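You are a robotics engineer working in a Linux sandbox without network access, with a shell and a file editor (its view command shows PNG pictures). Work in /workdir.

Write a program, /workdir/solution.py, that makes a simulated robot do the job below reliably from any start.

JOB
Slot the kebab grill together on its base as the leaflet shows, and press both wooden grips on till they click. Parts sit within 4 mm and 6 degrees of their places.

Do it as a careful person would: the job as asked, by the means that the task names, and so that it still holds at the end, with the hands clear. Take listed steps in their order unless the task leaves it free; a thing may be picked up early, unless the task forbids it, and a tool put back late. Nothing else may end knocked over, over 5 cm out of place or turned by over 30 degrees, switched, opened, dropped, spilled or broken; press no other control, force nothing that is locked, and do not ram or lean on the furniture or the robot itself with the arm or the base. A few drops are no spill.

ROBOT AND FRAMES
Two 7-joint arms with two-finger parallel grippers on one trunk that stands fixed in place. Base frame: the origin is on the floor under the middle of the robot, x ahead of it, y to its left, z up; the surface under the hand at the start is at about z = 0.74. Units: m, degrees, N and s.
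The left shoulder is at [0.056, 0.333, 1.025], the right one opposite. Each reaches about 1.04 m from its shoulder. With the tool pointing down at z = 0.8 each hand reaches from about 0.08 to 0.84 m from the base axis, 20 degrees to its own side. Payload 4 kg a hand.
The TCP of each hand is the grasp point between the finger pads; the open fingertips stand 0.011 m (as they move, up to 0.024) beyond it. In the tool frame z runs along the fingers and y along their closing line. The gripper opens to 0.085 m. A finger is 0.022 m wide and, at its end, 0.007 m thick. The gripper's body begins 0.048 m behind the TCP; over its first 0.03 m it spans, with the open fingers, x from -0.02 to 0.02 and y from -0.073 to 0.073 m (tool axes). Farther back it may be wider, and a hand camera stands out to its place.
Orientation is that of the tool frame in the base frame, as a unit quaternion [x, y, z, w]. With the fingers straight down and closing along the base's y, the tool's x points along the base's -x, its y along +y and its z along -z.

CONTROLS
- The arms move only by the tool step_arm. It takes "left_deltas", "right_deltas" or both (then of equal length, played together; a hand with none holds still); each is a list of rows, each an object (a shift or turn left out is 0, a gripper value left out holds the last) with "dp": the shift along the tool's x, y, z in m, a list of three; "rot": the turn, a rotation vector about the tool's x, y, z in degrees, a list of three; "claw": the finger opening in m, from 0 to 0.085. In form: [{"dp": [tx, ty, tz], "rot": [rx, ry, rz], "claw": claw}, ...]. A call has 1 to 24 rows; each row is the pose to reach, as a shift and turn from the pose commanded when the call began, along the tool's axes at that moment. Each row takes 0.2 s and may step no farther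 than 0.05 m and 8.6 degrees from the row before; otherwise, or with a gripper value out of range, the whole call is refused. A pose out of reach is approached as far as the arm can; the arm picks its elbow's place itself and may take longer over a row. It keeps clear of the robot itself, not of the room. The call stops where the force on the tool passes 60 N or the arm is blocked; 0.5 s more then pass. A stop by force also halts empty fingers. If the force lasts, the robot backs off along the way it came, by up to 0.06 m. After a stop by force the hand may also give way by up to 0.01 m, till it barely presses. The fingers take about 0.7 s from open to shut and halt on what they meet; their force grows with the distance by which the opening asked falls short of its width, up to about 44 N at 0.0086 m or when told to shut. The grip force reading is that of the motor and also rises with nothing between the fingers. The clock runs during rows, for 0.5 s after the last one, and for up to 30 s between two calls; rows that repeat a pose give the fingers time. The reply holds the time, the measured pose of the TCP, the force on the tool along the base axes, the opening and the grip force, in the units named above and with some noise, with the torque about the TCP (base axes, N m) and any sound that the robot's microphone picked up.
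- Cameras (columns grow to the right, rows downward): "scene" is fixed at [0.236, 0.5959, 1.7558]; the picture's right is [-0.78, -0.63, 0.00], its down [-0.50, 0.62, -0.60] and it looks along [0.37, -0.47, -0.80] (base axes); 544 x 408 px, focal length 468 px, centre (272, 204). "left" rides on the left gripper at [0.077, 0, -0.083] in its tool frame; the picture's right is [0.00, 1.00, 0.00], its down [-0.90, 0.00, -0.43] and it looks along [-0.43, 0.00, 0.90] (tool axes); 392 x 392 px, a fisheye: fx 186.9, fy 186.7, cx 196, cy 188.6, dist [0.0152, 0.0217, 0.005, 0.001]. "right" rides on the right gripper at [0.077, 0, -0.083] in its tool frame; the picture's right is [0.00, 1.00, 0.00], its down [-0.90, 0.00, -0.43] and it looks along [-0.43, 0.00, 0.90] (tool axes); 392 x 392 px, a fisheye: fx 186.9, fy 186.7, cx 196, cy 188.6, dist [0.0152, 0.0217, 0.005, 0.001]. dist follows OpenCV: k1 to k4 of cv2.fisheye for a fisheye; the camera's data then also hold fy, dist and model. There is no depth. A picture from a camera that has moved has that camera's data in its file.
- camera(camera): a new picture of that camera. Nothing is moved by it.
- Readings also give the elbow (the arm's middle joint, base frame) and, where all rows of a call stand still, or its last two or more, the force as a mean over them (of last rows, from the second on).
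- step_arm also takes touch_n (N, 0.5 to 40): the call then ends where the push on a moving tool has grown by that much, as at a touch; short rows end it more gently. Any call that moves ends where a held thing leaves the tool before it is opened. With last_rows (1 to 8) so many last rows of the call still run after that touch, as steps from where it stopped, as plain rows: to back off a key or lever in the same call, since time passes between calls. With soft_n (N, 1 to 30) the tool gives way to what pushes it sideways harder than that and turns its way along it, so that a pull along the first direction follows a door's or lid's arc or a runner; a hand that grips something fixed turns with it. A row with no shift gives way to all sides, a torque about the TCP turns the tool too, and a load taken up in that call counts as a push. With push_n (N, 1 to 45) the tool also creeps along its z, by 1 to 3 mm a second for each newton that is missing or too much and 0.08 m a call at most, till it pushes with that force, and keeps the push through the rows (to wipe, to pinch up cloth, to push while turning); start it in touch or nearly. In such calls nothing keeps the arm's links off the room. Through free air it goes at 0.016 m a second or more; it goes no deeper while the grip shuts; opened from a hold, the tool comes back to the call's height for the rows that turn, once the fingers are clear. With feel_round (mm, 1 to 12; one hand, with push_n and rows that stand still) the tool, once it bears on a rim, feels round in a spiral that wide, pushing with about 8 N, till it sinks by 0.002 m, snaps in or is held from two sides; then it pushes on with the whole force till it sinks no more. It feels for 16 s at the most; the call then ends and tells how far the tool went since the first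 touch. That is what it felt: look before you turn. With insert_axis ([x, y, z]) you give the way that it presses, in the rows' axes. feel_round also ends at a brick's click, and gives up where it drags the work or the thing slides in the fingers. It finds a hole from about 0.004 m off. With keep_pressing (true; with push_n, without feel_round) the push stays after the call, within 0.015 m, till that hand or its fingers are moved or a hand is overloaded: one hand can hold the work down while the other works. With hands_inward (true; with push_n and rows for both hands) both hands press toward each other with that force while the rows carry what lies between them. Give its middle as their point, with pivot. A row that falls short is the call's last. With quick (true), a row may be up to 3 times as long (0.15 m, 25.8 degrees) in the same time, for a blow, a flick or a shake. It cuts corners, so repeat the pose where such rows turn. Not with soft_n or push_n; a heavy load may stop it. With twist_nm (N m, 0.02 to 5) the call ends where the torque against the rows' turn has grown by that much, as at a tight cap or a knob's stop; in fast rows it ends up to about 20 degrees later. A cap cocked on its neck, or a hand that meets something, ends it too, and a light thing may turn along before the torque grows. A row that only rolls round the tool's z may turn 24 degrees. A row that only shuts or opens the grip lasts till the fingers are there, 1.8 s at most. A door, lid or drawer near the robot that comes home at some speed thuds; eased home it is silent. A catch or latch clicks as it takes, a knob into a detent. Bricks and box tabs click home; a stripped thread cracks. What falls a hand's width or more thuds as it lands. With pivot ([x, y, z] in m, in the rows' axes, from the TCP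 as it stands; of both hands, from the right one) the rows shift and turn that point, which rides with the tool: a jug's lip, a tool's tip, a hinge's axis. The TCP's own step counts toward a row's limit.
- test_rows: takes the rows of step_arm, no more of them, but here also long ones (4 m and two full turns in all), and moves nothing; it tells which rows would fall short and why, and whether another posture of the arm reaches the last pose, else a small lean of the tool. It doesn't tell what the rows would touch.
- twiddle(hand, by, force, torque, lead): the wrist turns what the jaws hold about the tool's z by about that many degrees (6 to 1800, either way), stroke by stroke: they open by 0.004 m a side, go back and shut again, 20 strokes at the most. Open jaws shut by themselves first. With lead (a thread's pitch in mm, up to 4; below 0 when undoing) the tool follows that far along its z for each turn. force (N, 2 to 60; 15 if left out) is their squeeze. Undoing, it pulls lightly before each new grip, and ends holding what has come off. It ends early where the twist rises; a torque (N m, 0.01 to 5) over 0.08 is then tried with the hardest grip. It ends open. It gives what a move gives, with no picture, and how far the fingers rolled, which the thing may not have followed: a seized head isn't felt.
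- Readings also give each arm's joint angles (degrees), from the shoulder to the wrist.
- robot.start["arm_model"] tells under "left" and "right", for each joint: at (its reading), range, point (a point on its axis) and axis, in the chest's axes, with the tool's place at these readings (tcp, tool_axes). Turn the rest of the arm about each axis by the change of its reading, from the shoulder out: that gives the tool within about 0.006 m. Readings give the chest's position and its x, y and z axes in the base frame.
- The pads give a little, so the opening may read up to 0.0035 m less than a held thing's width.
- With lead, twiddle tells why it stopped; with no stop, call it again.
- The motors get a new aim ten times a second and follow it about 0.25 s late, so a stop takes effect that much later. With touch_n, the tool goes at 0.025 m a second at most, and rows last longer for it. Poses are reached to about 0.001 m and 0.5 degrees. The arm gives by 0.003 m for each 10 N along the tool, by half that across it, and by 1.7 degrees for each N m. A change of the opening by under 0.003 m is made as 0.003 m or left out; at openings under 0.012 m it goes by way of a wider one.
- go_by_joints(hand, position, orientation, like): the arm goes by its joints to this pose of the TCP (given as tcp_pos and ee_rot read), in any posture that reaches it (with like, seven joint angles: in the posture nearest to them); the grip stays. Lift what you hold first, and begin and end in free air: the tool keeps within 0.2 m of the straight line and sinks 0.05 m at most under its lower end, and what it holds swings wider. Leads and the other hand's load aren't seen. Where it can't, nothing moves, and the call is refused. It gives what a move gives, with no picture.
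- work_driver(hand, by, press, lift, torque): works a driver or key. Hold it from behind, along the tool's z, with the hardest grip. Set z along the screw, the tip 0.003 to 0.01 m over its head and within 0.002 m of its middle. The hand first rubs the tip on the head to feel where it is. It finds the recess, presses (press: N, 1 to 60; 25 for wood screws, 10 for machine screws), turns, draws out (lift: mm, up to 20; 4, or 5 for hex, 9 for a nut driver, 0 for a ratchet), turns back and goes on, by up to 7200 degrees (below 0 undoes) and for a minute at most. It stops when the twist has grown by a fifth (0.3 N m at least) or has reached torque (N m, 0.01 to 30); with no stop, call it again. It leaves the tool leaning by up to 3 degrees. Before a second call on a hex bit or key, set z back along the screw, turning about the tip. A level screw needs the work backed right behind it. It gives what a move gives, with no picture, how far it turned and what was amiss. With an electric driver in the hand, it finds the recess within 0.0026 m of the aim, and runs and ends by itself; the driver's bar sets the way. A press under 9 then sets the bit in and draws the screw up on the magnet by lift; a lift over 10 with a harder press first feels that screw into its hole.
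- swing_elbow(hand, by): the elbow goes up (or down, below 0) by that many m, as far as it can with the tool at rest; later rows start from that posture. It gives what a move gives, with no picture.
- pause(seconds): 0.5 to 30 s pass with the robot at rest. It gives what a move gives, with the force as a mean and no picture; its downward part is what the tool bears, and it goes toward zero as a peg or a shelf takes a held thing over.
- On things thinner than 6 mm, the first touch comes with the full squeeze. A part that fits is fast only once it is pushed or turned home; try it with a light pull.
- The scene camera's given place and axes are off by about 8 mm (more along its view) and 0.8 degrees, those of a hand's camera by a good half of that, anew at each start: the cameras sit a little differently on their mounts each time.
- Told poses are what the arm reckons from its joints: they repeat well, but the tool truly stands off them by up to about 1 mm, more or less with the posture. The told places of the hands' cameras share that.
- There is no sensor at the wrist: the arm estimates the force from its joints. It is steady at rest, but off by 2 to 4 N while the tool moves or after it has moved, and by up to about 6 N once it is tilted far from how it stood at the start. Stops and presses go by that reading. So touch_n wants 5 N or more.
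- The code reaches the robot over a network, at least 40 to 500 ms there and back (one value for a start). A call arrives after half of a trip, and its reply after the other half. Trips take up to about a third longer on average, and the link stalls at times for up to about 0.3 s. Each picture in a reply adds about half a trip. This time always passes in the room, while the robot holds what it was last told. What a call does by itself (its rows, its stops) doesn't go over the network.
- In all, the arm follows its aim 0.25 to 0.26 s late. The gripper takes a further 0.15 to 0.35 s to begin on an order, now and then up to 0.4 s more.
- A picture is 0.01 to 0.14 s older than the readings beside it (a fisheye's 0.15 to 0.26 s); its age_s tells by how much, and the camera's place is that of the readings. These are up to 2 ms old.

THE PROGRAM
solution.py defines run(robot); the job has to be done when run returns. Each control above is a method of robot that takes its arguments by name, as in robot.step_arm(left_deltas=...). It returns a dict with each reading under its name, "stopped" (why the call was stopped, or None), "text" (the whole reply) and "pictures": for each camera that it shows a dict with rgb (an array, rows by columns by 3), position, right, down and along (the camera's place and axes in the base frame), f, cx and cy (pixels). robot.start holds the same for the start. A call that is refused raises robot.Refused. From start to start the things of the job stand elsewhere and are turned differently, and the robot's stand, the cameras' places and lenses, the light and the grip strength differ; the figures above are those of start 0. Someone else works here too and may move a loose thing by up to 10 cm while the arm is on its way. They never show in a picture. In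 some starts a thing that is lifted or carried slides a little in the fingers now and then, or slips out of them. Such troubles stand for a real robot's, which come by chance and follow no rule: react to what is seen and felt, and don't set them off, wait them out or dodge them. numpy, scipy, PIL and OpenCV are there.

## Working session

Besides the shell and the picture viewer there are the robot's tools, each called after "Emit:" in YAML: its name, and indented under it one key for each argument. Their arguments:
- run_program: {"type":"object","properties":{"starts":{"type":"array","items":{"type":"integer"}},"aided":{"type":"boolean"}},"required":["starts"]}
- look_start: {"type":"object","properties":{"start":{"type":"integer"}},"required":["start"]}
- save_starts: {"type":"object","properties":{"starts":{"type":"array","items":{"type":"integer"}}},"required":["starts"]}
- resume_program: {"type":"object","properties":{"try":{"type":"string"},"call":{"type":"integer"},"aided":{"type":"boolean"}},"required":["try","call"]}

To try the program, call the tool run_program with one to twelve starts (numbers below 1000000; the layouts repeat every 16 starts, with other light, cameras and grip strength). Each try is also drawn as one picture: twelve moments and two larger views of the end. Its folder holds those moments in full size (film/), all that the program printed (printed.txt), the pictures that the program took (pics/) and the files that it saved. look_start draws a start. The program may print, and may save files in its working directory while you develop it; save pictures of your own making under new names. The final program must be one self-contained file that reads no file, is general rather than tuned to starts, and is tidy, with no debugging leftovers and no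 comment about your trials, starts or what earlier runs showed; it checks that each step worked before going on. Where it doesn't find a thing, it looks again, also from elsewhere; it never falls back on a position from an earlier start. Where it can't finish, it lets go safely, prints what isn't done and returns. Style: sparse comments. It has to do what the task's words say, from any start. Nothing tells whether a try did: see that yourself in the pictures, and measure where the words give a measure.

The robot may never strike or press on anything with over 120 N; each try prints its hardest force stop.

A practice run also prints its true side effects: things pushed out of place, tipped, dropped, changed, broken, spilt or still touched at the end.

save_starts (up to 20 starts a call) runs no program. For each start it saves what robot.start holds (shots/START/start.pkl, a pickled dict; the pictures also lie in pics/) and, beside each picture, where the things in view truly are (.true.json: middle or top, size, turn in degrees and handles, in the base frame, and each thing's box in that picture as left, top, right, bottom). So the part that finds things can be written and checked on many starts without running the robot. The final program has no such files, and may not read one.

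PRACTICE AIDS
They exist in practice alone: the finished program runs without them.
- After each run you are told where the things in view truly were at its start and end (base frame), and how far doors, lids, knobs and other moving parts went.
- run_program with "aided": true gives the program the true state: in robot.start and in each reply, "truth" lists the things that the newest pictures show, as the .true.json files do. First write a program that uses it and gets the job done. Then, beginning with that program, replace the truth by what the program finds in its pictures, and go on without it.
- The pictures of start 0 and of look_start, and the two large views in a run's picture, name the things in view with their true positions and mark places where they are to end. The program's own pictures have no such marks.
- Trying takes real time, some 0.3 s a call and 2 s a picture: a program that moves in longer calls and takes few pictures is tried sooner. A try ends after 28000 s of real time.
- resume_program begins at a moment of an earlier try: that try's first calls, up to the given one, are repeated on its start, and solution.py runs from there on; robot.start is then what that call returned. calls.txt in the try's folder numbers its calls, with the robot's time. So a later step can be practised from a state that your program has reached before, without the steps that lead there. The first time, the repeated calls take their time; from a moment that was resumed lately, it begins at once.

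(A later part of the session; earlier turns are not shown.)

```bash
cd /workdir && cat src/a_geom.py src/b_shapes.py src/c_sight.py
```

```text
"""Builds the slot-together kebab grill: end plates, side plates, charcoal plate, grid, grips."""
import collections
import contextlib
import copy
import functools
import itertools
import math

import cv2
import numpy as np
from numpy.linalg import norm
from scipy.spatial import KDTree
from scipy.spatial.transform import Rotation

TABLE = 0.74
X, Y, Z = np.eye(3)
MM = 0.001


def rv(v):
    return cv2.Rodrigues(np.radians(np.asarray(v, float)))[0]


def rz(deg):
    return rv(deg * Z)


def rotvec(R):
    return Rotation.from_matrix(R).as_rotvec(degrees=True)


def wrap(a, period=360.0):
    return (a + period / 2) % period - period / 2


def heading(v):
    return math.degrees(math.atan2(v[1], v[0]))


def angle(a, b):
    return math.degrees(math.atan2(norm(np.cross(a, b)), a @ b))


def at(p, z):
    return np.array([p[0], p[1], z])


def lattice(*axes):
    return np.stack(np.meshgrid(*axes, indexing='ij'), -1).reshape(-1, len(axes)).astype(float)


class Pose:
    def __init__(self, t=(0, 0, 0), R=np.eye(3)):
        self.t, self.R = np.array(t, float), np.array(R, float)

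    def __mul__(self, other):
        return Pose(self(other.t), self.R @ other.R)

    def __call__(self, points):
        return np.asarray(points) @ self.R.T + self.t

    def inv(self):
        return Pose(-self.R.T @ self.t, self.R.T)

    def shifted(self, d):
        return Pose(self.t + d, self.R)

    def near(self, other, shift, turn, level=False):
        d = (other.t - self.t)[:2 if level else 3]
        return norm(d) < shift and norm(rotvec(self.R.T @ other.R)) < turn

    @property
    def yaw(self):
        return heading(self.R[:, 0])

    @property
    def tilt(self):
        return angle(self.R[:, 2], Z)


def flat(x, y, z, yaw=0.0):
    return Pose([x, y, z], rz(yaw))


HALF_TURN = flat(0, 0, 0, 180)


# Shapes, in mm. Each part stands on z = 0 as it is fitted, and the fingers close along its y.

def mirrored(half):
    return list(half) + [(-u, v) for u, v in half[::-1]]


def rectangle(u0, u1, v0, v1):
    return [(u0, v0), (u1, v0), (u1, v1), (u0, v1)]


def circle(u, v, r, n=12):
    return [(u + r * math.cos(a), v + r * math.sin(a)) for a in np.arange(n) * 2 * math.pi / n]


class Prism:
    def __init__(self, outline, axis, lo, hi):
        self.outline, self.axis = np.array(outline, float) * MM, axis
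        self.lo, self.hi = lo * MM, hi * MM
        a, b = (np.insert(self.outline, axis, end, 1) for end in (self.lo, self.hi))
        u, v = self.outline.T
        d = np.roll(self.outline, -1, 0) - self.outline
        out = d[:, ::-1] * [1, -1] * np.sign(u @ np.roll(v, -1) - v @ np.roll(u, -1))
        side = np.insert(out / norm(out, axis=1, keepdims=True), axis, 0, 1)
        cap = np.tile(np.eye(3)[axis], (len(a), 1))
        # Each edge: its two ends and the normals of the two faces that meet in it.
        self.edges = np.concatenate([np.stack(e, 1) for e in (
            (a, np.roll(a, -1, 0), -cap, side), (b, np.roll(b, -1, 0), cap, side),
            (a, b, np.roll(side, 1, 0), side))])
        self.corners = np.concatenate([a, b])

    def blocks(self, eye, points):
        """Which of the sight lines from eye to points pass through the prism."""
        k, d = self.axis, points - eye
        with np.errstate(divide='ignore', invalid='ignore'):
            ta, tb = (self.lo - eye[k]) / d[:, k], (self.hi - eye[k]) / d[:, k]
            t0 = np.maximum(np.minimum(ta, tb), 0)
            t1 = np.minimum(np.maximum(ta, tb), 1 - 0.7 * MM / norm(d, axis=1))
            d = np.delete(d, k, 1)[:, None]
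            a = self.outline - np.delete(eye, k)
            e = np.roll(a, -1, 0) - a
            det = d[..., 0] * e[:, 1] - d[..., 1] * e[:, 0]
            t = (a[:, 0] * e[:, 1] - a[:, 1] * e[:, 0]) / det
            s = (a[:, 0] * d[..., 1] - a[:, 1] * d[..., 0]) / det
            beyond = (s >= 0) & (s < 1) & (t > t0[:, None])
            return (t0 < t1) & ((beyond.sum(1) % 2 == 1) | (beyond & (t < t1[:, None])).any(1))


def block(x0, x1, y0, y1, z0, z1):
    return Prism(rectangle(x0, x1, y0, y1), 2, z0, z1)


def hues(rgb):
    r, g, b = np.moveaxis(np.log(np.maximum(rgb, 0) + 0.02), -1, 0)
    return np.stack([g, r - g, b - g], -1)


class Shape:
    """Prisms and wires give the outline, the solids hide what lies behind, and the boxes keep the hands off.
    colour is relative to the table's and shows at the spots; tolerance is its spread in log hues."""

    def __init__(self, name, prisms, colour=(), tolerance=(), spots=(), solids=None, boxes=None, wires=()):
        self.name, self.colour, self.tolerance = name, np.array(colour), np.array(tolerance)
        self.spots = np.array(spots) * MM
        wires = np.pad(np.reshape(wires, (-1, 2, 3)) * MM, ((0, 0), (0, 2), (0, 0)))  # edges without faces
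        self.edges = np.concatenate([p.edges for p in prisms] + [wires])
        self.solids = prisms if solids is None else solids
        self.boxes = [(p.corners.min(0), p.corners.max(0)) for p in boxes or self.solids or prisms]
        self.rim = np.concatenate([p.corners for p in boxes or prisms])
        self.lo, self.hi = self.rim.min(0), self.rim.max(0)
        self.middle, self.size = (self.lo + self.hi) / 2, norm(self.hi - self.lo)
        self.hull = lattice(*(np.linspace(a, b, int((b - a) / 0.02) + 2) for a, b in zip(self.lo, self.hi)))

    def likeness(self, hue):
        return np.exp(-0.5 * (((hue - hues(self.colour)) / self.tolerance) ** 2).sum(-1))

    def distance(self, points):
        return np.min([norm(np.maximum(lo - points, points - hi).clip(0), axis=1) for lo, hi in self.boxes], 0)


WIRE = 3.5 * MM
BASE = Shape('base', [block(-149.7, 149.7, -89.4, 89.4, 6.5, 30)], (0.28, 0.3, 0.35), (0.6, 0.12, 0.12),
             lattice((-135, -60, 60, 135), (-30, 30), [20]), solids=[block(-149, 149, -89, 89, 6.5, 12)]
             + [block(-149.7, 149.7, y, y + 2.1, 6.5, 30) for y in (-89.4, 87.3)]
             + [block(x, x + 2.4, -89.4, 89.4, 6.5, 30) for x in (-149.7, 147.3)])
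END = Shape('end plate', [Prism(mirrored([
    (36, 22), (42, 0), (86, 0), (86, 107), (79, 114), (71, 114), (67, 110), (67, 80), (63, 80), (63, 110),
    (59, 114), (45, 114), (36, 134), (25, 134), (25, 150)]), 1, -1.5, 1.5)], (0.24, 0.24, 0.27), (0.8, 0.14, 0.13),
    [*lattice((-76, 76), [0], (12, 55, 100)), *lattice((-45, 45), [0], (35, 102)), *lattice((-15, 15), [0], (65, 140))],
    boxes=[block(-x, x, -1.5, 1.5, 0, z) for x, z in ((86, 114), (40, 134), (25, 150))])
END_EDGE = MM * np.insert(mirrored([(12, 22), (39, 11), (55, 0), (80, 0), (86, 22), (86, 50), (86, 78), (84, 109),
                                    (55, 114), (40, 126), (18, 150), (0, 87), (20, 87)]), 1, 0, 1)
SIDE = Shape('side plate', [Prism(mirrored([
    (109, 0), (112.8, 4), (112.8, 40), (117.2, 40), (117.2, 4), (121, 0), (133, 0), (140, 7), (140, 73),
    (133, 80)]), 1, -1.5, 1.5)], (0.58, 0.26, 0.23), (0.9, 0.36, 0.22),
    lattice((-129, -95, -35, 35, 95, 129), [0], (14, 45, 70)))
VENTS = MM * lattice(range(-90, 91, 30), [0], [29])
COAL = Shape('charcoal plate', [block(-111, 111, -60, 60, 0, 3)], (0.64, 0.64, 0.68), (0.5, 0.08, 0.07),
             lattice((-100, -72, -45, 45, 72, 100), (-50, -33, -14, 14, 33, 50), [3]),
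             boxes=[block(-111, 111, -60, 60, 0, 3), block(-30, 30, -2, 2, 0, 42)])
GRID = Shape('wire grid', [Prism(circle(x, 32.5, 6.5), 1, -18, 18) for x in (-76.6, 76.6)], (0.46, 0.37, 0.35),
             (0.55, 0.15, 0.15), lattice((-77, 77), (-9, 9), [32.5]),
             boxes=[block(-80, 80, -108, 108, 0, 7)] + [block(x, x + 13, -25, 25, 0, 39) for x in (-83, 70)],
             wires=[lattice((-76, 76), [26.35 * k], [5.5]) for k in range(-4, 5)]
             + [lattice([x], (-106, 106), [1.9]) for x in (-56.5, 56.5)])
GRIP = Shape('wooden grip', [Prism(mirrored([(11, 0), (11, 22), (9.8, 24.8), (7, 26)]), 0, -37.5, 37.5)],
             (0.45, 0.33, 0.3), (0.6, 0.18, 0.17), lattice((-28, -10, 10, 28), [0], [13]))
RACK = Shape('rack', [block(x, x + 30, -112, 112, 0, 12) for x in (-75, 45)]
             + [block(-45, 45, y, y + 20, 0, 12) for y in (-70, 50)]
             + [block(x, x + 30, y - 10, y + 10, 0, 39) for x in (-75, 45) for y in (-96, -32, 32, 96)], solids=[])

# Places in the frame of the base, in the leaflet's order.
PLACES = {END: [flat(x * MM, 0, 12 * MM, 90) for x in (-115, 115)],
          SIDE: [flat(0, y * MM, 52 * MM) for y in (-65, 65)],
          COAL: [flat(0, 0, 55 * MM)],
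          GRID: [flat(0, 0, 128.3 * MM, 90)],
          GRIP: [flat(x * MM, 0, 147 * MM, 90) for x in (-115, 115)]}


def fingertip(gap):
    """How far the fingertips stand beyond the TCP at this opening."""
    return math.sqrt(0.057 ** 2 - (gap / 2 - 0.0051) ** 2) - 0.032


def hand_hulls(gap):
    """The gripper as convex pieces in the tool frame."""
    h, tip = gap / 2 / MM, fingertip(gap) / MM
    pieces = [lattice((-20, 20), (-35, 35), (-48, -70)), lattice((-38, 38), (-42, 42), (-72, -160)),
              lattice((-46, 46), (-46, 46), (-160, -350))]
    for s in ([1, 1, 1], [1, -1, 1]):
        pieces.append(s * np.concatenate([lattice((-11, 11), (h, h + 8), [tip]),
                                          lattice((-13, 13), (h, h + 15), [tip - 45])]))
        pieces.append(s * np.concatenate([lattice((-20, 20), (h, h + 22), [tip - 42]),
                                          lattice((-20, 20), (5, 58 + 0.35 * h), (-60, -100))]))
    return [p * MM for p in pieces] + [lattice((40, 105), (-22, 22), (-75, -125)) * MM]


@functools.lru_cache(None)
def hand_points(gap):
    mix = np.linspace(0, 1, 7)[:, None, None, None]
    return [np.unique((p[:, None] * mix + p * (1 - mix)).reshape(-1, 3).round(4), axis=0) for p in hand_hulls(gap)]


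# Cameras and model fitting

CAMERA_AXES = np.array([[0, -0.9026, -0.4305], [1, 0, 0], [0, -0.4305, 0.9026]])
CAMERA = Pose([0.077, 0, -0.083], CAMERA_AXES / norm(CAMERA_AXES, axis=0))


class Link:
    """A pose that a fit may vary; slack is its spread along (mm) and about (degrees) its own axes."""

    def __init__(self, pose, slack=(0,) * 6):
        self.prior, self.pose = pose, pose
        self.sigma = np.array(slack, float) * [MM, MM, MM, 1, 1, 1]
        self.x = np.zeros(6)

    def renew(self, pose, slack=(0,) * 6):
        self.__init__(pose, slack)

    def set(self, x):
        self.x = x
        d = x * self.sigma
        self.pose = self.prior * Pose(d[:3], rv(d[3:]))


def frames(chain):
    return list(itertools.accumulate((link.pose for link in chain), Pose.__mul__))


class Body:
    def __init__(self, shape, *chain, tumbled=False):
        self.shape, self.chain, self.tumbled = shape, chain, tumbled
        self.seen = self.matched = self.rating = 0

    @property
    def pose(self):
        return frames(self.chain)[-1]

    @property
    def score(self):
        return self.matched / (self.seen + 4)

    def distance(self, points):
        return self.shape.distance(self.pose.inv()(points))


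def sample(image, uv):
    uv = np.asarray(uv, np.float32)
    return cv2.remap(image, uv[..., 0], uv[..., 1], cv2.INTER_LINEAR)


def nearest_peak(s, response, reach):
    peak = np.zeros(response.shape, bool)
    peak[:, 1:-1] = (response[:, 1:-1] >= response[:, :-2]) & (response[:, 1:-1] > response[:, 2:])
    k = np.argmax(response * peak * (abs(s) <= reach) * np.exp(-0.5 * (s / reach) ** 2), 1)
    i = np.arange(len(k))
    near = np.clip(k[:, None] + np.arange(-4, 5), 0, len(s) - 1)
    weight = np.maximum(response[i[:, None], near] - 0.75 * response[i, k][:, None], 0) + 1e-9
    return (weight * s[near]).sum(1) / weight.sum(1), response[i, k] * peak[i, k]


class View:
    """One picture of a hand camera. hands lists (tool pose, opening), the camera's own hand first."""

    def __init__(self, picture, mount, hands):
        self.lens = picture['f'], picture['fy'], picture['cx'] - 0.5, picture['cy'] - 0.5, picture['dist']
        axes = np.stack([picture['right'], picture['down'], picture['along']], 1)
        told = Pose(picture['position'], Rotation.from_matrix(axes).as_matrix())
        self.tool = Link(told * CAMERA.inv(), (0.6, 0.6, 0.6, 0.12, 0.12, 0.12))
        self.chain = self.tool, mount
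        rgb = np.asarray(picture['rgb'], np.float32)
        self.clear = self.unblocked(rgb.shape[:2], hands)
        self.image = cv2.GaussianBlur(rgb, (0, 0), 0.6)
        self.image /= self.table_colour()

    @property
    def pose(self):
        return frames(self.chain)[-1]

    def project(self, points):
        fx, fy, cx, cy, k = self.lens
        q = self.pose.inv()(points)
        r = np.hypot(q[..., 0], q[..., 1]) + 1e-12
        a = np.arctan2(r, q[..., 2])
        b = np.minimum(a, 1.4) ** 2
        scale = a * (1 + b * (k[0] + b * (k[1] + b * (k[2] + b * k[3])))) / r
        return np.stack([fx * q[..., 0] * scale + cx, fy * q[..., 1] * scale + cy], -1)

    def cover(self, mask, points, value):
        points = points[self.pose.inv()(points)[..., 2] > 0.005]
        if len(points) > 2:
            cv2.fillConvexPoly(mask, cv2.convexHull(self.project(points).astype(np.int32)), value)

    def unblocked(self, size, hands):
        mask = np.zeros(size, np.uint8)
        for n, (tool, gap) in enumerate(hands):
            for hull in hand_points(round(gap, 3))[:None if n else -1]:
                self.cover(mask, tool(hull), 1)
        rows, columns = np.indices(size)
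        mask[np.hypot(columns - self.lens[2], rows - self.lens[3]) > 208] = 1
        mask[[0, -1]] = mask[:, [0, -1]] = 1
        return 1 - cv2.dilate(mask, np.ones((9, 9))).astype(np.float32)

    def shows(self, uv):
        return sample(self.clear, uv.reshape(1, -1, 2)).reshape(uv.shape[:-1]) > 0.99

    def table_colour(self):
        uv = self.project(lattice(np.arange(0.42, 0.85, 0.01), np.arange(-0.5, 0.5, 0.01), [TABLE]))
        colours = sample(self.image, uv[None])[0][self.shows(uv)]
        if len(colours) < 50:
            colours = self.image[self.clear > 0]
        light = colours.sum(1)
        return np.median(colours[light > 0.8 * np.percentile(light, 85)], 0)

    def colour(self, body):
        """A tumbled body catches the light in its own way, so its colour is read off the picture."""
        if not body.tumbled:
            return body.shape.colour
        uv = self.project(body.pose(body.shape.spots))
        colours = sample(self.image, uv[None])[0]
        colours = colours[self.shows(uv) & (body.shape.likeness(hues(colours)) > 0.3)]
        return np.median(colours, 0) if len(colours) > 2 else body.shape.colour

    def hidden(self, points, bodies):
        out = np.zeros(len(points), bool)
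        for body in bodies:
            back = body.pose.inv()
            eye, local = back(self.pose.t), back(points)
            for solid in body.shape.solids:
                out |= solid.blocks(eye, local)
        return out

    def outline(self, body, bodies):
        """Points on the body's visible outline (its own frame), their pixels, outward normals and wire widths."""
        pose = body.pose
        a, b, n1, n2 = body.shape.edges.transpose(1, 0, 2)
        sight = a - pose.inv()(self.pose.t)
        rim, wire = ((sight * n1).sum(1) < 0) != ((sight * n2).sum(1) < 0), ~n1.any(1)
        pixels = np.minimum(norm(self.project(pose(a)) - self.project(pose(b)), axis=1), 400)
        count = np.diff(np.floor(np.cumsum(pixels * (rim / 3 + wire / 12))), prepend=0).astype(int)
        i = np.repeat(np.arange(len(a)), count)
        if not len(i):
            return [i] * 4
        part = (np.arange(len(i)) - (np.cumsum(count) - count)[i] + 1) / (count[i] + 1)
        points = a[i] + part[:, None] * (b - a)[i]
        uv = self.project(pose(points))
        along = self.project(pose(points + 1e-4 * (b - a)[i])) - uv
        normal = along[:, ::-1] * [1, -1] / (norm(along, axis=1, keepdims=True) + 1e-15)
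        outward = self.project(pose(points + 1e-5 * (n1 + n2)[i])) - uv
        normal *= np.copysign(1, (outward * normal).sum(1))[:, None]
        width = wire[i] * WIRE * self.lens[0] / norm(pose(points) - self.pose.t, axis=1)
        keep = self.shows(uv) & ~self.hidden(pose(points), bodies)
        return points[keep], uv[keep], normal[keep], width[keep]

    def profile(self, uv, normal, offsets):
        line, across = uv[:, None] + offsets[..., None] * normal[:, None], (normal[:, ::-1] * [1, -1])[:, None]
        return sum(sample(self.image, line + k * across) for k in (-1, 0, 1)) / 3

    def find_edges(self, uv, normal, reach, body):
        """Along each normal: offset, strength and full contrast of the step from the body to the background."""
        s = np.arange(-reach - 1, reach + 3.01, 0.25)
        profile, colour = self.profile(uv, normal, s), self.colour(body)
        contrast = profile[:, -3:].mean(1) - colour
        bleed = 0.25 * contrast.mean(1) / (contrast + 2 * colour).mean(1)  # light spreads into the dark side
        if body.tumbled and body.shape is SIDE:  # its hue tells it from its own shadow
            profile, contrast = (2 * (c - c.mean(-1, keepdims=True)) for c in (profile, contrast))
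        size = norm(contrast, axis=1)
        step = ((profile[:, 6:] - profile[:, :-6]) * contrast[:, None]).sum(2) / (size[:, None] + 1e-6)
        offset, strength = nearest_peak(s[3:-3], step, reach)
        return offset + bleed, strength, size

    def find_wires(self, uv, normal, reach, width):
        """The same for thin lines, which may be lighter or darker than what lies on both sides."""
        s, width = np.arange(-reach - 1, reach + 1.01, 0.25), width[:, None]
        left, right = (self.profile(uv, normal, s + k * (width / 2 + 1.5)) for k in (-1, 1))
        inside = [self.profile(uv, normal, s + k * width) - (left + right) / 2 for k in (-0.3, 0, 0.3)]
        ridge = norm(inside, axis=3).mean(0) - norm(left - right, axis=2) / 2
        return *nearest_peak(s, ridge, reach), np.ones(len(uv))


def fit(views, bodies, others=(), reaches=(6, 4, 2.5, 2)):
    """Moves all links of the views and bodies till the outlines lie on the pictures' edges."""
    links = [k for k in dict.fromkeys(k for o in (*views, *bodies) for k in o.chain) if k.sigma.any()]
    column = {k: slice(6 * i, 6 * i + 6) for i, k in enumerate(links)}
    for reach in reaches:
        matches = []
        for body in bodies:
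            body.seen = body.matched = 0
            for view in views:
                points, uv, normal, width = view.outline(body, [*bodies, *others])
                if len(points):
                    found = view.find_edges(uv, normal, reach, body)
                    if width.any():
                        found = np.where(width > 0, view.find_wires(uv, normal, reach, width), found)
                    offset, strength, contrast = found
                    ok = (strength > 0.045) & (contrast > 0.15)
                    body.seen += (contrast > 0.15).sum()
                    body.matched += (ok & (abs(offset) < 1)).sum()
                    matches.append((view, body, points[ok], (uv + offset[:, None] * normal)[ok], normal[ok],
                                    np.minimum(strength[ok] / 0.2, 1)))
        for _ in range(3):
            H, g = np.eye(6 * len(links)), np.concatenate([k.x for k in links])
            for view, body, points, target, normal, weight in matches:
                P = body.pose(points)
                uv = view.project(P)
                error = ((uv - target) * normal).sum(1)
                slope = ((view.project(P + 1e-5 * np.eye(3)[:, None]) - uv) * normal).sum(2).T / 1e-5
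                J = np.zeros((len(P), len(g)))
                for sign, chain in ((1, body.chain), (-1, view.chain)):
                    for link, frame in zip(chain, frames(chain)):
                        if link in column:
                            turn = np.radians(np.cross(P - frame.t, slope))
                            J[:, column[link]] += sign * np.hstack([slope @ frame.R, turn @ frame.R]) * link.sigma
                w = weight / (1 + (error / max(reach / 5, 0.4)) ** 2) / 0.6 ** 2
                H += J.T @ (J * w[:, None])
                g += J.T @ (w * error)
            step = np.linalg.solve(H, g)
            for link in links:
                link.set(link.x - step[column[link]])
```

```bash
cd /workdir && cat src/d_search.py src/e_arm.py
```

```text
# Searching the pictures

CELL = 0.004


def look_up(image, uv):
    u, v = np.moveaxis(np.clip(np.rint(uv), 0, len(image) - 1).astype(int), -1, 0)
    return image[v, u]


def colour_map(view, shape, others):
    """How well each pixel shows the part's colour, and which pixels no known body accounts for."""
    hue, free = hues(view.image), view.clear.copy()
    like = shape.likeness(hue)
    for body in (body for body in others if body.shape.solids):
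        aside = np.ones_like(free)
        for solid in body.shape.solids:
            view.cover(aside, body.pose(np.linspace(solid.edges[:, 0], solid.edges[:, 1], 5)), 0)
        free *= np.maximum(aside, like > body.shape.likeness(hue) + 0.4)
    return free * cv2.dilate(like, np.ones((3, 3))), free


def edge_map(view):
    light = np.log(cv2.GaussianBlur(view.image.mean(2), (0, 0), 1) + 0.1)
    edges = np.clip(norm(np.gradient(light), axis=0) / 0.025 - 0.8, 0, 1)
    return view.clear * cv2.blur(cv2.dilate(edges, np.ones((3, 3))), (5, 5)), view.clear


def vote(views, maps, points):
    """For each point, the mean of the maps over the views in which it counts."""
    total, count = 0.06, 0.2
    for view, (value, weight) in zip(views, maps):
        uv = view.project(points)
        total, count = total + look_up(value, uv), count + look_up(weight, uv)
    return total / count


def edge_match(views, shape, R, t, tumbled=False, blur=2.5):
    """For many poses: how well the outline lies on steps of colour."""
    a, b, n1, n2 = shape.edges.transpose(1, 0, 2)
    length = norm(b - a, axis=1)
    count = (length / (shape.size / 14)).round().astype(int)
    count = np.maximum(count, length > 0.012)
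    i = np.repeat(np.arange(len(a)), count)
    part = (np.arange(len(i)) - (np.cumsum(count) - count)[i] + 0.5) / count[i]
    points, along, n1, n2 = a[i] + part[:, None] * (b - a)[i], (b - a)[i], n1[i], n2[i]
    total = seen = whole = 0
    for view in views:
        sight = points - np.einsum('nji,nj->ni', R, view.pose.t - t)[:, None]
        n, m = np.nonzero(((sight * n1).sum(2) < 0) != ((sight * n2).sum(2) < 0))
        out = np.cross(along[m], sight[n, m])
        extent = norm(out, axis=1) / norm(sight[n, m], axis=1) ** 2 / count[i][m]
        out *= (np.sign((out * (n1 + n2)[m]).sum(1)) * norm(sight[n, m], axis=1) / norm(out, axis=1))[:, None]
        inner, outer = (view.project(np.einsum('nij,nj->ni', R[n], points[m] + out * k / view.lens[0]) + t[n])
                        for k in (-0.7 * blur, blur))
        clear = look_up(view.clear, outer) * look_up(view.clear, inner) * extent
        inner, outer = look_up(view.image, inner), look_up(view.image, outer)
        contrast = norm(outer - shape.colour, axis=1)
        step = np.where(tumbled & (contrast < 0.5), norm(outer - inner, axis=1),
                        ((outer - inner) * (outer - shape.colour)).sum(1) / (contrast + 0.05))
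        total = total + np.bincount(n, np.clip(step / (0.1 + 0.5 * contrast), 0, 1) * clear, len(t))
        seen, whole = seen + np.bincount(n, clear, len(t)), whole + np.bincount(n, extent, len(t))
    return total / (np.maximum(seen, (2 if tumbled else 0.6) * whole / len(views)) + 1e-9)


def resting(shape, tip=0, spin=0, floor=0):
    """The pose in which the part, turned about its x and y, has its lowest corner so many mm over the table."""
    R = rv(tip * X) @ rv(spin * Y)
    return Pose(at(-R @ shape.middle, TABLE + floor * MM - (shape.rim @ R[2]).min()), R)


def tumbles(shape, step, floors):
    """Poses with every side up, so many degrees apart."""
    return [resting(shape, tip, spin, floor) for tip in range(-90, 91, step) for floor in floors
            for spin in np.linspace(0, 360, 1 + int(360 / step * math.cos(math.radians(tip))), endpoint=False)]


def loosen(body, shift, turn):
    """Lets the next fit move a body that far: over the table, or every way if it has tumbled."""
    pose = body.pose
    up = abs(pose.R[2]) > 0.7
    lean = 2 if body.shape in (END, SIDE) else 0.2
    slack = [shift] * 3 + [turn] * 3 if body.tumbled else [*np.where(up, 0.4, shift), *np.where(up, turn, lean)]
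    body.chain[0].renew(pose, slack)
    return body


def likely_poses(signs, shape, rests, region, possible):
    """Turns, places and matches of the poses at which the part's points show their signs best."""
    @functools.cache
    def layer(sign, k):
        return sign(lattice(xs, ys, [k * CELL])).reshape(len(xs), -1).astype(np.float32)

    def mean(sign, points):
        cells = np.rint(points / CELL).astype(int) + [margin, margin, 0]
        return sum(layer(sign, k)[i:i + nx:stride, j:j + ny:stride] for i, j, k in cells.tolist()).ravel() / len(cells)

    margin, stride = math.ceil(shape.size / 2 / CELL), 1 + (shape.size > 0.1)
    xs, ys = (np.arange(a - margin * CELL, b + margin * CELL, CELL) for a, b in region)
    nx, ny = len(xs) - 2 * margin, len(ys) - 2 * margin
    places = lattice(xs[margin:margin + nx:stride], ys[margin:margin + ny:stride], [0])
    found = []
    for rest, yaw in itertools.product(rests, np.arange(0, 180, min(12, 1.4 / shape.size))):
        pose = flat(0, 0, 0, yaw) * rest
        match = math.prod(mean(sign, pose(points)) for sign, points in signs)
        best = np.flatnonzero(match > 0.4 ** len(signs))
        best = best[np.argsort(-match[best])[:max(600 // len(rests), 8)]]
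        found.append((np.tile(pose.R, (len(best), 1, 1)), places[best] + pose.t, match[best]))
    R, t, match = map(np.concatenate, zip(*found))
    best = np.argsort(-match * possible(R, t))[:20000]
    return R[best], t[best], match[best] * possible(R[best], t[best])


def room(points, bodies):
    return min([body.distance(points).min() for body in bodies] + [1.0])


def search(views, shape, rests, region, others, tumbled=False):
    """The best fit of a part that rests in one of these ways, turned anyhow, within the spans of x and y."""
    def possible(R, t):
        """Which poses are not inside another body, and rest on the table or over something that can bear them."""
        middle, lowest = t + R @ shape.spots.mean(0), t[:, 2] + (R[:, 2] @ shape.rim.T).min(1)
        solid = [body for body in others if body.shape is not RACK or shape not in (END, SIDE)]
        under = np.column_stack([middle[:, :2], lowest])
        borne = np.any([lowest < TABLE + 0.02] + [body.distance(under) < shape.size / 4 for body in others], 0)
        return (borne | (not tumbled)) * math.prod(body.distance(middle) > 0 for body in solid)

    dark = tumbled and shape is END  # it may lie on the base, which has its colour
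    masks = [body for body in others if not dark or body.shape is not BASE]
    tint = functools.partial(vote, views, [colour_map(view, shape, masks) for view in views])
    signs = [(tint, shape.spots)]
    if dark:
        signs.append((functools.partial(vote, views, [edge_map(view) for view in views]), END_EDGE))
    R, t, match = likely_poses(signs, shape, rests, region, possible)
    if not len(t):
        return None
    quality = match ** 0.5 * np.concatenate(
        [edge_match(views, shape, R[k:k + 2000], t[k:k + 2000], tumbled) for k in range(0, len(t), 2000)])
    middles = t + R @ shape.middle
    bodies = []
    for _ in range(40 if tumbled else 6):
        k = np.argmax(quality)
        alike = abs((R * R[k]).sum(1)).min(1) > (0.99 if tumbled else 0.96)
        quality[alike & (norm(middles - middles[k], axis=1) < 0.012)] = 0
        body = loosen(Body(shape, Link(Pose(t[k], R[k])), tumbled=tumbled), 10, 6)
        refit(views, [body], others, reaches=(6, 6, 4, 4, 2.5, 2) if tumbled else (6, 4, 2.5, 2))
        whole = [len(view.outline(body, [body])[0]) for view in views]
        in_view = min(1, 4 * body.seen / (sum(whole) + 1), 1 if not tumbled else sum(whole) / (2 * max(whole) + 1))
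        body.rating = body.score * min(1, 0.3 + tint(body.pose(shape.spots)).mean() / 0.7) * in_view
        points = body.pose(shape.hull)
        touches = not tumbled or min(abs(points[:, 2].min() - TABLE), room(points, others)) < 0.02
        if touches and possible(body.pose.R[None], body.pose.t[None])[0]:
            bodies.append(body)
    return max(bodies, key=lambda body: body.rating, default=None)


def refit(views, bodies, others=(), **options):
    """A fit that leaves the views' own links as they were."""
    links = {link: link.x for view in views for link in view.chain}
    fit(views, bodies, others, **options)
    for link, x in links.items():
        link.set(x)


# Arms

UPPER_ARM, FOREARM, WRIST = 0.4208, 0.3143, 0.3095
NEAREST, FARTHEST = 0.31, 0.724
CLEAR = 0.93


class Trouble(Exception):
    """A step that did not go as it should."""


def aim(head, lean=0.0):
    """Tool axes: fingers down, the camera toward head and raised by lean."""
    return rz(head) @ rv(-lean * Y) @ np.diag([1.0, -1, -1])


def raised(pose, height):
    return Pose(at(pose.t, max(pose.t[2], height)), pose.R)


def swing_and_twist(R):
    axis = np.cross(-Z, R[:, 2])
    swing = axis / (norm(axis) + 1e-12) * angle(-Z, R[:, 2])
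    return swing, heading((rv(-swing) @ R)[:, 0])


def corner(a, b, opposite):
    return math.degrees(math.acos(np.clip((a * a + b * b - opposite ** 2) / (2 * a * b), -1, 1)))


class Arm:
    def __init__(self, robot, readings, name):
        self.robot, self.readings, self.name = robot, readings, name
        self.shoulder = readings['chest position'] + at(readings['arm_model'][name]['point'][0], 0)
        self.side = np.sign(self.shoulder[1])
        self.home = Pose([0.28, 0.52 * self.side, 1.08], aim(30 * self.side))
        self.bound = math.inf  # how far out to its own side the wrist may go
        self.mount = Link(CAMERA, (4, 4, 5, 0.5, 0.5, 0.5))
        self.heard = ''

    def read(self, key):
        return np.array(self.readings[f'{self.name}_{key}'])

    @property
    def pose(self):
        return Pose(self.read('tcp_pos'), Rotation.from_quat(self.read('ee_rot')).as_matrix())

    @property
    def gap(self):
        return float(self.read('finger_gap'))

    @property
    def push(self):
        return self.read('ft_force')[2]

    def stretch(self, tool):
        return tool.t - WRIST * tool.R[:, 2] - self.shoulder

    def posture(self, tool):
        """Joint angles for this pose with the elbow straight up."""
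        w = self.stretch(tool)
        shoulder, elbow = angle(w, Z) - corner(UPPER_ARM, norm(w), FOREARM), 180 - corner(UPPER_ARM, FOREARM, norm(w))
        R = (rz(heading(w)) @ rv((shoulder + elbow) * Y)).T @ tool.R @ rz(180)
        roll = wrap(heading(R[:, 2]), 180)
        R = rz(-roll) @ R
        pitch = math.degrees(math.atan2(R[0, 2], R[2, 2]))
        turn = heading((rv(-pitch * Y) @ R)[:, 0])
        return np.array([-self.side * heading(w), shoulder, 0, elbow, self.side * roll, pitch, self.side * turn])

    def strain(self, *tools):
        """How hard the worst of these poses is to reach."""
        worst = 0.0
        for tool in tools:
            w = self.stretch(tool)
            span, across = norm(w), -self.side * tool.t[1]
            if not NEAREST < span < FARTHEST or across > 0.3 or self.side * (self.shoulder + w)[1] > self.bound:
                return math.inf
            pitch, turn = abs(self.posture(tool)[5:])
            if pitch > 108 or turn > 160:
                return math.inf
            excess = np.array([span - 0.69, turn - 120, 15 - pitch, across - 0.1]) / [0.01, 20, 15, 0.1]
            worst = max(worst, excess.clip(0).sum())
        return worst

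    def outline(self, tool):
        """Points along the middle of the hand, its camera and the forearm."""
        w = self.stretch(tool)
        elbow = self.shoulder + rz(heading(w)) @ rv(self.posture(tool)[1] * Y) @ Z * UPPER_ARM
        return np.concatenate([tool(lattice([0], [0], np.linspace(0, -WRIST, 9))), [tool(CAMERA.t)],
                               np.linspace(self.shoulder + w, elbow, 8)])

    def eased(self, tool):
        """The pose, tilted about the TCP as far as the arm needs to reach it."""
        out = tool.t - self.shoulder
        span, bend = norm(self.stretch(tool)), angle(out, tool.R[:, 2])
        if NEAREST <= span <= FARTHEST:
            return tool
        axis = np.cross(out, tool.R[:, 2])
        wanted = corner(norm(out), WRIST, np.clip(span, NEAREST, FARTHEST))
        return Pose(tool.t, rv(axis / norm(axis) * (wanted - bend)) @ tool.R)

    def call(self, control, **arguments):
        reply = getattr(self.robot, control)(**arguments)
        self.readings.update(reply)
        self.heard += ' '.join(line for line in reply['text'].splitlines() if 'heard' in line)
        if 'left the tool' in reply['text']:
            raise Trouble('the part slipped out of the fingers')
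        return reply['stopped']

    def path(self, start, goal, step):
        (swing0, twist0), (swing1, twist1) = swing_and_twist(start.R), swing_and_twist(goal.R)
        turn = wrap(twist1 - twist0)
        a, b = self.posture(self.eased(start)), self.posture(self.eased(goal))
        if abs(turn) > 10:
            wanted = self.side * (a[6] - b[6] + a[0] - b[0])
            turn += 360 * round((wanted - turn) / 360)
        n = math.ceil(max(norm(goal.t - start.t) / step, (abs(turn) + norm(swing1 - swing0)) / 6.5, 1e-9))
        return [Pose(start.t + (goal.t - start.t) * k, rv(swing0 + (swing1 - swing0) * k) @ aim(twist0 + turn * k))
                for k in np.arange(1, n + 1) / n]

    def step(self, start, poses, claw=None, **options):
        rows = [{'dp': d.t.tolist(), 'rot': rotvec(d.R).tolist()} for d in (start.inv() * pose for pose in poses)]
        if claw is not None:
            rows[0]['claw'] = claw
        return self.call('step_arm', **{f'{self.name}_deltas': rows}, **options)

    def follow(self, poses, **options):
        """Runs through the poses; tells whether the last one was reached."""
        start = self.pose
        for k in range(0, len(poses), 24):
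            stopped, start = self.step(start, poses[k:k + 24], **options), poses[k:k + 24][-1]
            if not stopped and not start.near(self.pose, 0.015, 5) and start.near(self.pose, 0.04, 8):
                stopped = self.step(self.pose, [start, start], **options)  # the arm had given way to a load
            if stopped or not start.near(self.pose, 0.015, 5):
                return False
        return True

    def move(self, *goals, step=0.04, **options):
        poses = [self.pose]
        for goal in goals:
            poses += self.path(poses[-1], goal, step)
        return self.follow([self.eased(p) for p in poses[1:] + poses[-1:]], **options)

    def go(self, *goals, exact=False, **options):
        if not self.move(*goals, **options):
            raise Trouble(f'the {self.name} arm was held up: {self.readings["stopped"]}')
        for _ in range(3 * exact):
            if self.eased(goals[-1]).near(self.pose, 0.0005, 0.25):
                break
            self.go(goals[-1])

    def cross(self, goal, height, exact=False, **options):
        """Up to this height, across and down to the goal."""
        if not self.pose.near(goal, 0.012, 10, level=True):
            over = raised(goal, height)
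            if angle(self.pose.R[:, 2], goal.R[:, 2]) > 50:
                self.jump(goal, max(height, CLEAR) + 0.03)
            if not self.move(raised(self.pose, height), over, **options):
                if self.readings['stopped']:
                    raise Trouble(f'the {self.name} arm met something on its way')
                self.jump(goal, max(height, CLEAR) + 0.07)
                self.go(over, **options)
        self.go(goal, exact=exact, **options)

    def jump(self, goal, height):
        """Goes by the joints to over the goal, into the posture that all moves reckon with."""
        self.move(raised(self.pose, height))
        over = self.eased(raised(goal, height))
        with contextlib.suppress(self.robot.Refused):
            self.call('go_by_joints', hand=self.name, position=over.t.tolist(), like=self.posture(over).tolist(),
                      orientation=Rotation.from_matrix(over.R).as_quat().tolist())

    def travel(self, goal, claw=None):
        """Takes the empty hand to the goal, over everything that stands on the table."""
        askew = abs(self.read('joint angles') - self.posture(self.eased(self.pose))).max() > 70
        if askew or not self.pose.near(goal, 0.2, 45, level=True):
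            self.jump(goal, CLEAR + 0.08)
        self.cross(goal, CLEAR + 0.04, claw=claw, exact=True)

    def park(self):
        if not self.pose.near(self.home, 0.01, 5):
            self.jump(self.home, CLEAR + 0.08)
            self.cross(self.home, CLEAR + 0.04)

    def shift(self, d):
        self.go(self.pose.shifted(d), step=0.004)

    def sink(self, goal):
        """Down to the goal in small steps, or till something bears the hand."""
        self.shift(-2 * MM * Z)
        free = self.push
        for height in np.arange(goal.t[2], self.pose.t[2] - MM, 3 * MM)[::-1]:
            self.go(raised(goal, height))
            if self.push - free > 3.5:
                break

    def claw(self, opening):
        self.call('step_arm', **{f'{self.name}_deltas': [{'claw': opening}]})
```

```bash
cd /workdir && cat src/f_bench.py
```

```text
# What is where

AREA = (0.26, 0.92), (-0.6, 0.6)
STATIONS = (0.56, 0.27, 1.08, 0, 20), (0.5, 0.22, 1.0, 100, 5), (0.45, 0.06, 1.0, 10, 25), (0.62, 0.18, 1.0, -130, 0)
RESTS = {BASE: [resting(BASE, floor=6.5)], COAL: [resting(COAL)], SIDE: [resting(SIDE, floor=12)],
         END: [resting(END, floor=12)], GRIP: [resting(GRIP, 90)], GRID: [resting(GRID)]}
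# The heights in mm at which a fallen part may come to rest.
FLOORS = {END: (0, 14, 28, 42, 90), SIDE: (0, 14, 28, 42, 52, 90), COAL: (0, 14, 28, 55, 80, 105, 130),
          GRID: range(0, 150, 12), GRIP: (0, 6, 14, 26, 40, 58, 122, 135, 148)}
# How far a fitted part can be off its place: mm along and degrees about its own axes.
PLAY = {END: (0.8, 0.4, 0.2, 1.5, 0.1, 0.2), SIDE: (0.6, 0.5, 0.3, 0.5, 0.15, 0.3), COAL: (1.5, 2, 0.4, 0.5, 0.5, 1),
        GRID: (3, 3, 0.5, 0.5, 0.5, 1.5), GRIP: (1, 1.5, 1, 1, 1, 0.5)}
BRACED = 0.5, 0.2, 0.2, 0.2, 0.1, 0.2
TURNS = Pose(), HALF_TURN


def fixed(shape, pose):
    return Body(shape, Link(pose))


def centre(body):
    return body.pose(body.shape.middle)


def around(point, distance):
    return [(k - distance, k + distance) for k in point[:2]]


def hand(tool, gap):
    return tool(np.concatenate(hand_points(round(gap, 3))))


def hand_room(tool, gap, bodies):
    points = hand(tool, gap)
    return room(points, bodies) if points[:, 2].min() > TABLE - 0.003 else 0.0


def footing(part):
    """The frame in which a part's holds are given; for a grip, that of the face on which it lies."""
    if part.shape is not GRIP:
        return part.pose
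    R = max((part.pose.R @ rv(turn) for turn in (0 * X, 90 * X, 180 * X, -90 * X, 90 * Y, -90 * Y)), key=lambda R: R[2, 2])
    if not part.tumbled:
        return flat(*centre(part)[:2], TABLE, heading(R[:, 0]))
    return Pose(centre(part) + R[:, 2] * ((part.pose(GRIP.rim) - centre(part)) @ R[:, 2]).min(), R)


def on_end(grip):
    return abs(footing(grip).R[:, 2] @ grip.pose.R[:, 0]) > 0.7


def darkness(views, pose, line, across):
    """The evidence, for or against, of a dark line on a grip in the views that face it."""
    total = 0.0
    for view in views:
        sight = pose.inv()(view.pose.t) - line.mean(0)
        facing = np.cross(X, across) @ sight / norm(sight)
        uv = view.project(pose(line + np.arange(-3.5, 3.6, 0.5)[:, None, None] * MM * across))
        if facing > 0.3 and view.shows(uv).all():
            light = np.median(np.log(sample(view.image, uv).sum(2) + 0.05), 1)
            dip = (np.minimum(light[:5], light[10:]) - light[5:10]).max()
            total += (min(dip, 0.3) - 0.08) * min(1, 0.15 * facing / norm(sight)) ** 2
    return total


def rolled_right(views, grip, others):
    """Of the four ways a grip can rest on a long face, the one that shows its seam and slot where they are."""
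    x = np.arange(-22, 23, 4) * MM
    lines = [(lattice(x, [0.011], [0.016]), -Z), (lattice(x, [-0.011], [0.016]), Z), (lattice(x, [0], [0]), -Y)]
    bodies = []
    for roll in (0, 90, 180, 270):
        pose = footing(grip) * resting(GRIP, roll).shifted(-TABLE * Z)
        body = loosen(Body(GRIP, Link(pose), tumbled=grip.tumbled), 3, 2)
        refit(views, [body], others)
        body.rating = (0.3 * body.score + sum(darkness(views, body.pose, *line) for line in lines)
                       + 0.03 * grip.pose.near(pose, 0.01, 20))
        bodies.append(body)
    return max(bodies, key=lambda body: body.rating)


def right_way_up(views, plate):
    """A side plate's outline is much the same upside down; its row of holes tells which it is."""
    def holed(pose):
        total = 0.0
        for view in views:
            uv = view.project(pose(VENTS + np.array([0, -0.012, 0.012])[:, None, None] * X))
            hole, *metal = sample(view.image, uv)
            total += norm(hole - metal, axis=2).min(0).clip(0, 0.2) @ view.shows(uv).all(0)
        return total

    plate.chain[0].renew(max(plate.pose, plate.pose * Pose(SIDE.hi[2] * Z, rv(180 * X)), key=holed))


class Bench:
    """The two arms and what their cameras know of the table."""

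    def __init__(self, robot):
        readings = dict(robot.start)
        self.robot = robot
        self.arms = [Arm(robot, readings, name) for name in ('left', 'right')]
        self.base, self.fitted, self.loose, self.clicked = None, {}, [], set()
        self.furniture, self.doubtful, self.ground = [], [], None

    def other(self, arm):
        return self.arms[arm is self.arms[0]]

    @property
    def grill(self):
        return [self.base, *self.fitted.values()]

    @property
    def unclicked(self):
        return [place for place in PLACES[GRIP] if place in self.fitted and place not in self.clicked]

    def besides(self, *bodies):
        return [body for body in (*self.grill, *self.loose, *self.furniture) if body and body not in bodies]

    def vacant(self, shape):
        return [place for place in PLACES[shape] if place not in self.fitted]

    def lying(self, shape):
        return [part for part in self.loose if part.shape is shape]

    def enter(self, shape, place):
        self.fitted[place] = Body(shape, self.base.chain[0], Link(place, PLAY[shape]))
        for socket in PLACES[END] * (shape is SIDE):
            self.fitted[socket].chain[1].renew(socket, BRACED)
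        return self.fitted[place]

    def look(self, arm):
        picture = self.robot.camera(camera=arm.name)['pictures'][arm.name]
        return View(picture, arm.mount, [(a.pose, a.gap) for a in (arm, self.other(arm))])

    def tour(self, number):
        """Pictures of the whole table, each time from other spots."""
        views, aside = [], 0.06 * (number > 0) * rz(140 * number) @ X
        for arm in self.arms:
            self.other(arm).park()
            for x, y, z, head, lean in STATIONS:
                arm.travel(Pose(aside + [x, y * arm.side, z], aim(head * arm.side, lean)), claw=0.0)
                views.append(self.look(arm))
        self.arms[-1].park()
        return views

    def find(self, shape, views):
        part = search(views, shape, RESTS[shape], AREA, self.besides())
        return part if part and part.rating > 0.55 else None

    def find_fallen(self, shape, views, region):
        part = self.find(shape, views)
        if part and part.rating > 0.8:
            return part
        rests = tumbles(shape, 30 if shape is GRIP else 12, FLOORS[shape])
        region = np.clip(region, self.ground.min(0).T - [[0.04], [0.1]], self.ground.max(0).T + 0.2)
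        fallen = search(views, shape, rests, region, self.besides(), tumbled=True)
        if fallen and shape is SIDE:
            right_way_up(views, fallen)
        return fallen if fallen and fallen.rating > (part.rating + 0.08 if part else 0.6) else part

    def gather(self, views, *shapes):
        for shape in shapes:
            part = self.find(shape, views)
            if not part:
                raise Trouble(f'the {shape.name} is not to be seen')
            self.loose.append(part)

    def survey(self, views):
        """Finds the base and all parts as they are laid out, and corrects the cameras' mounts."""
        self.base, self.loose, self.furniture = None, [], []
        self.base = self.find(BASE, views)
        if not self.base:
            raise Trouble('the base is not to be seen')
        fit(views, [self.base], reaches=(10, 7, 5, 3, 2))
        self.gather(views, SIDE, SIDE, END, END)
        middle = np.mean([centre(plate) for plate in self.loose], 0)
        self.furniture = [fixed(RACK, flat(*middle[:2], TABLE, self.loose[0].pose.yaw))]
        self.gather(views, GRID, COAL, GRIP, GRIP)
        for _ in range(2):
            fit(views, [self.base, *self.loose], reaches=(10, 7, 5, 4, 3, 2))
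        corners = np.concatenate([body.pose(body.shape.rim) for body in self.besides()])
        self.ground = cv2.convexHull(corners[:, :2].astype(np.float32))
        for arm in self.arms:
            arm.mount.renew(arm.mount.pose)
            arm.bound = (arm.side * corners[:, 1]).max() + 0.15

    def review(self, views, region):
        """Keeps the parts that are still where they were and searches for the others."""
        self.locate(self.base, views)
        self.fitted = {place: part for place, part in self.fitted.items() if part.score > 0.3 or part.seen < 40}
        self.loose = [part for part in self.loose if part not in self.doubtful and self.track(part, views) > 0.55]
        for shape in PLACES:
            for place in self.vacant(shape):
                if len(self.vacant(shape)) > len(self.lying(shape)):
                    self.enter(shape, place)
                    self.track(self.base, views)
                    self.confirm(place, 0.5)
            for _ in range(len(self.vacant(shape)) - len(self.lying(shape))):
                part = self.find_fallen(shape, views, region)
                if not part:
                    break
                self.loose.append(part)
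                self.doubtful.append(part)

    def confirm(self, place, score):
        """A part counts as fitted only if it has been seen to sit in its place."""
        part, home = self.fitted[place], self.base.pose * place
        if part.score < score or norm(centre(part) - home(part.shape.middle)) > 0.004 or not part.pose.near(home, 1, 6):
            del self.fitted[place]
        return place in self.fitted

    def track(self, part, views, held=()):
        """Refits a part, or the whole grill, near its known pose and tells how well it matches there."""
        loosen(part, 4, 2)
        bodies = self.grill if part is self.base else [part]
        refit(views, bodies, [*self.besides(*bodies), *held])
        return sum(body.matched for body in bodies) / (sum(body.seen for body in bodies) + 4)

    def whereabouts(self, part, views, held):
        """Poses to which a part may have been moved. A half-built grill shows best by its side plates."""
        grill = self.grill if part is self.base else [part]
        others, region = [*self.besides(*grill), *held], around(centre(part), 0.18)
        sides = [place for place in PLACES[SIDE] if self.fitted.get(place) in grill]
        shape, rests = (SIDE, [resting(SIDE, floor=52)]) if sides else (part.shape, RESTS[part.shape])
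        found = search(views, shape, rests, region, others)
        if not found or found.rating < (0.55 if len(grill) == 1 else 0):
            return []
        turn = HALF_TURN if part is self.base and found.pose.R[:, 0] @ part.pose.R[:, 0] < 0 else Pose()
        pose = found.pose * turn
        return [flat(*(pose * place.inv()).t[:2], TABLE, pose.yaw) for place in sides] or [pose]

    def locate(self, part, views, held=()):
        """Corrects a part's pose; if it has been moved, finds it round about."""
        def moved_to(pose, tumbled):
            part.chain[0].renew(pose)
            part.tumbled = tumbled
            return self.track(part, views, held)

        options = [(self.track(part, views, held), part.pose, part.tumbled)]
        if options[0][0] < 0.88:
            for pose in self.whereabouts(part, views, held):
                options.append((moved_to(pose, False) - 0.08, part.pose, False))
            if max(moved_to(*max(options, key=lambda option: option[0])[1:]), part.score) < 0.45:
                raise Trouble(f'the {part.shape.name} is not where it was')
```

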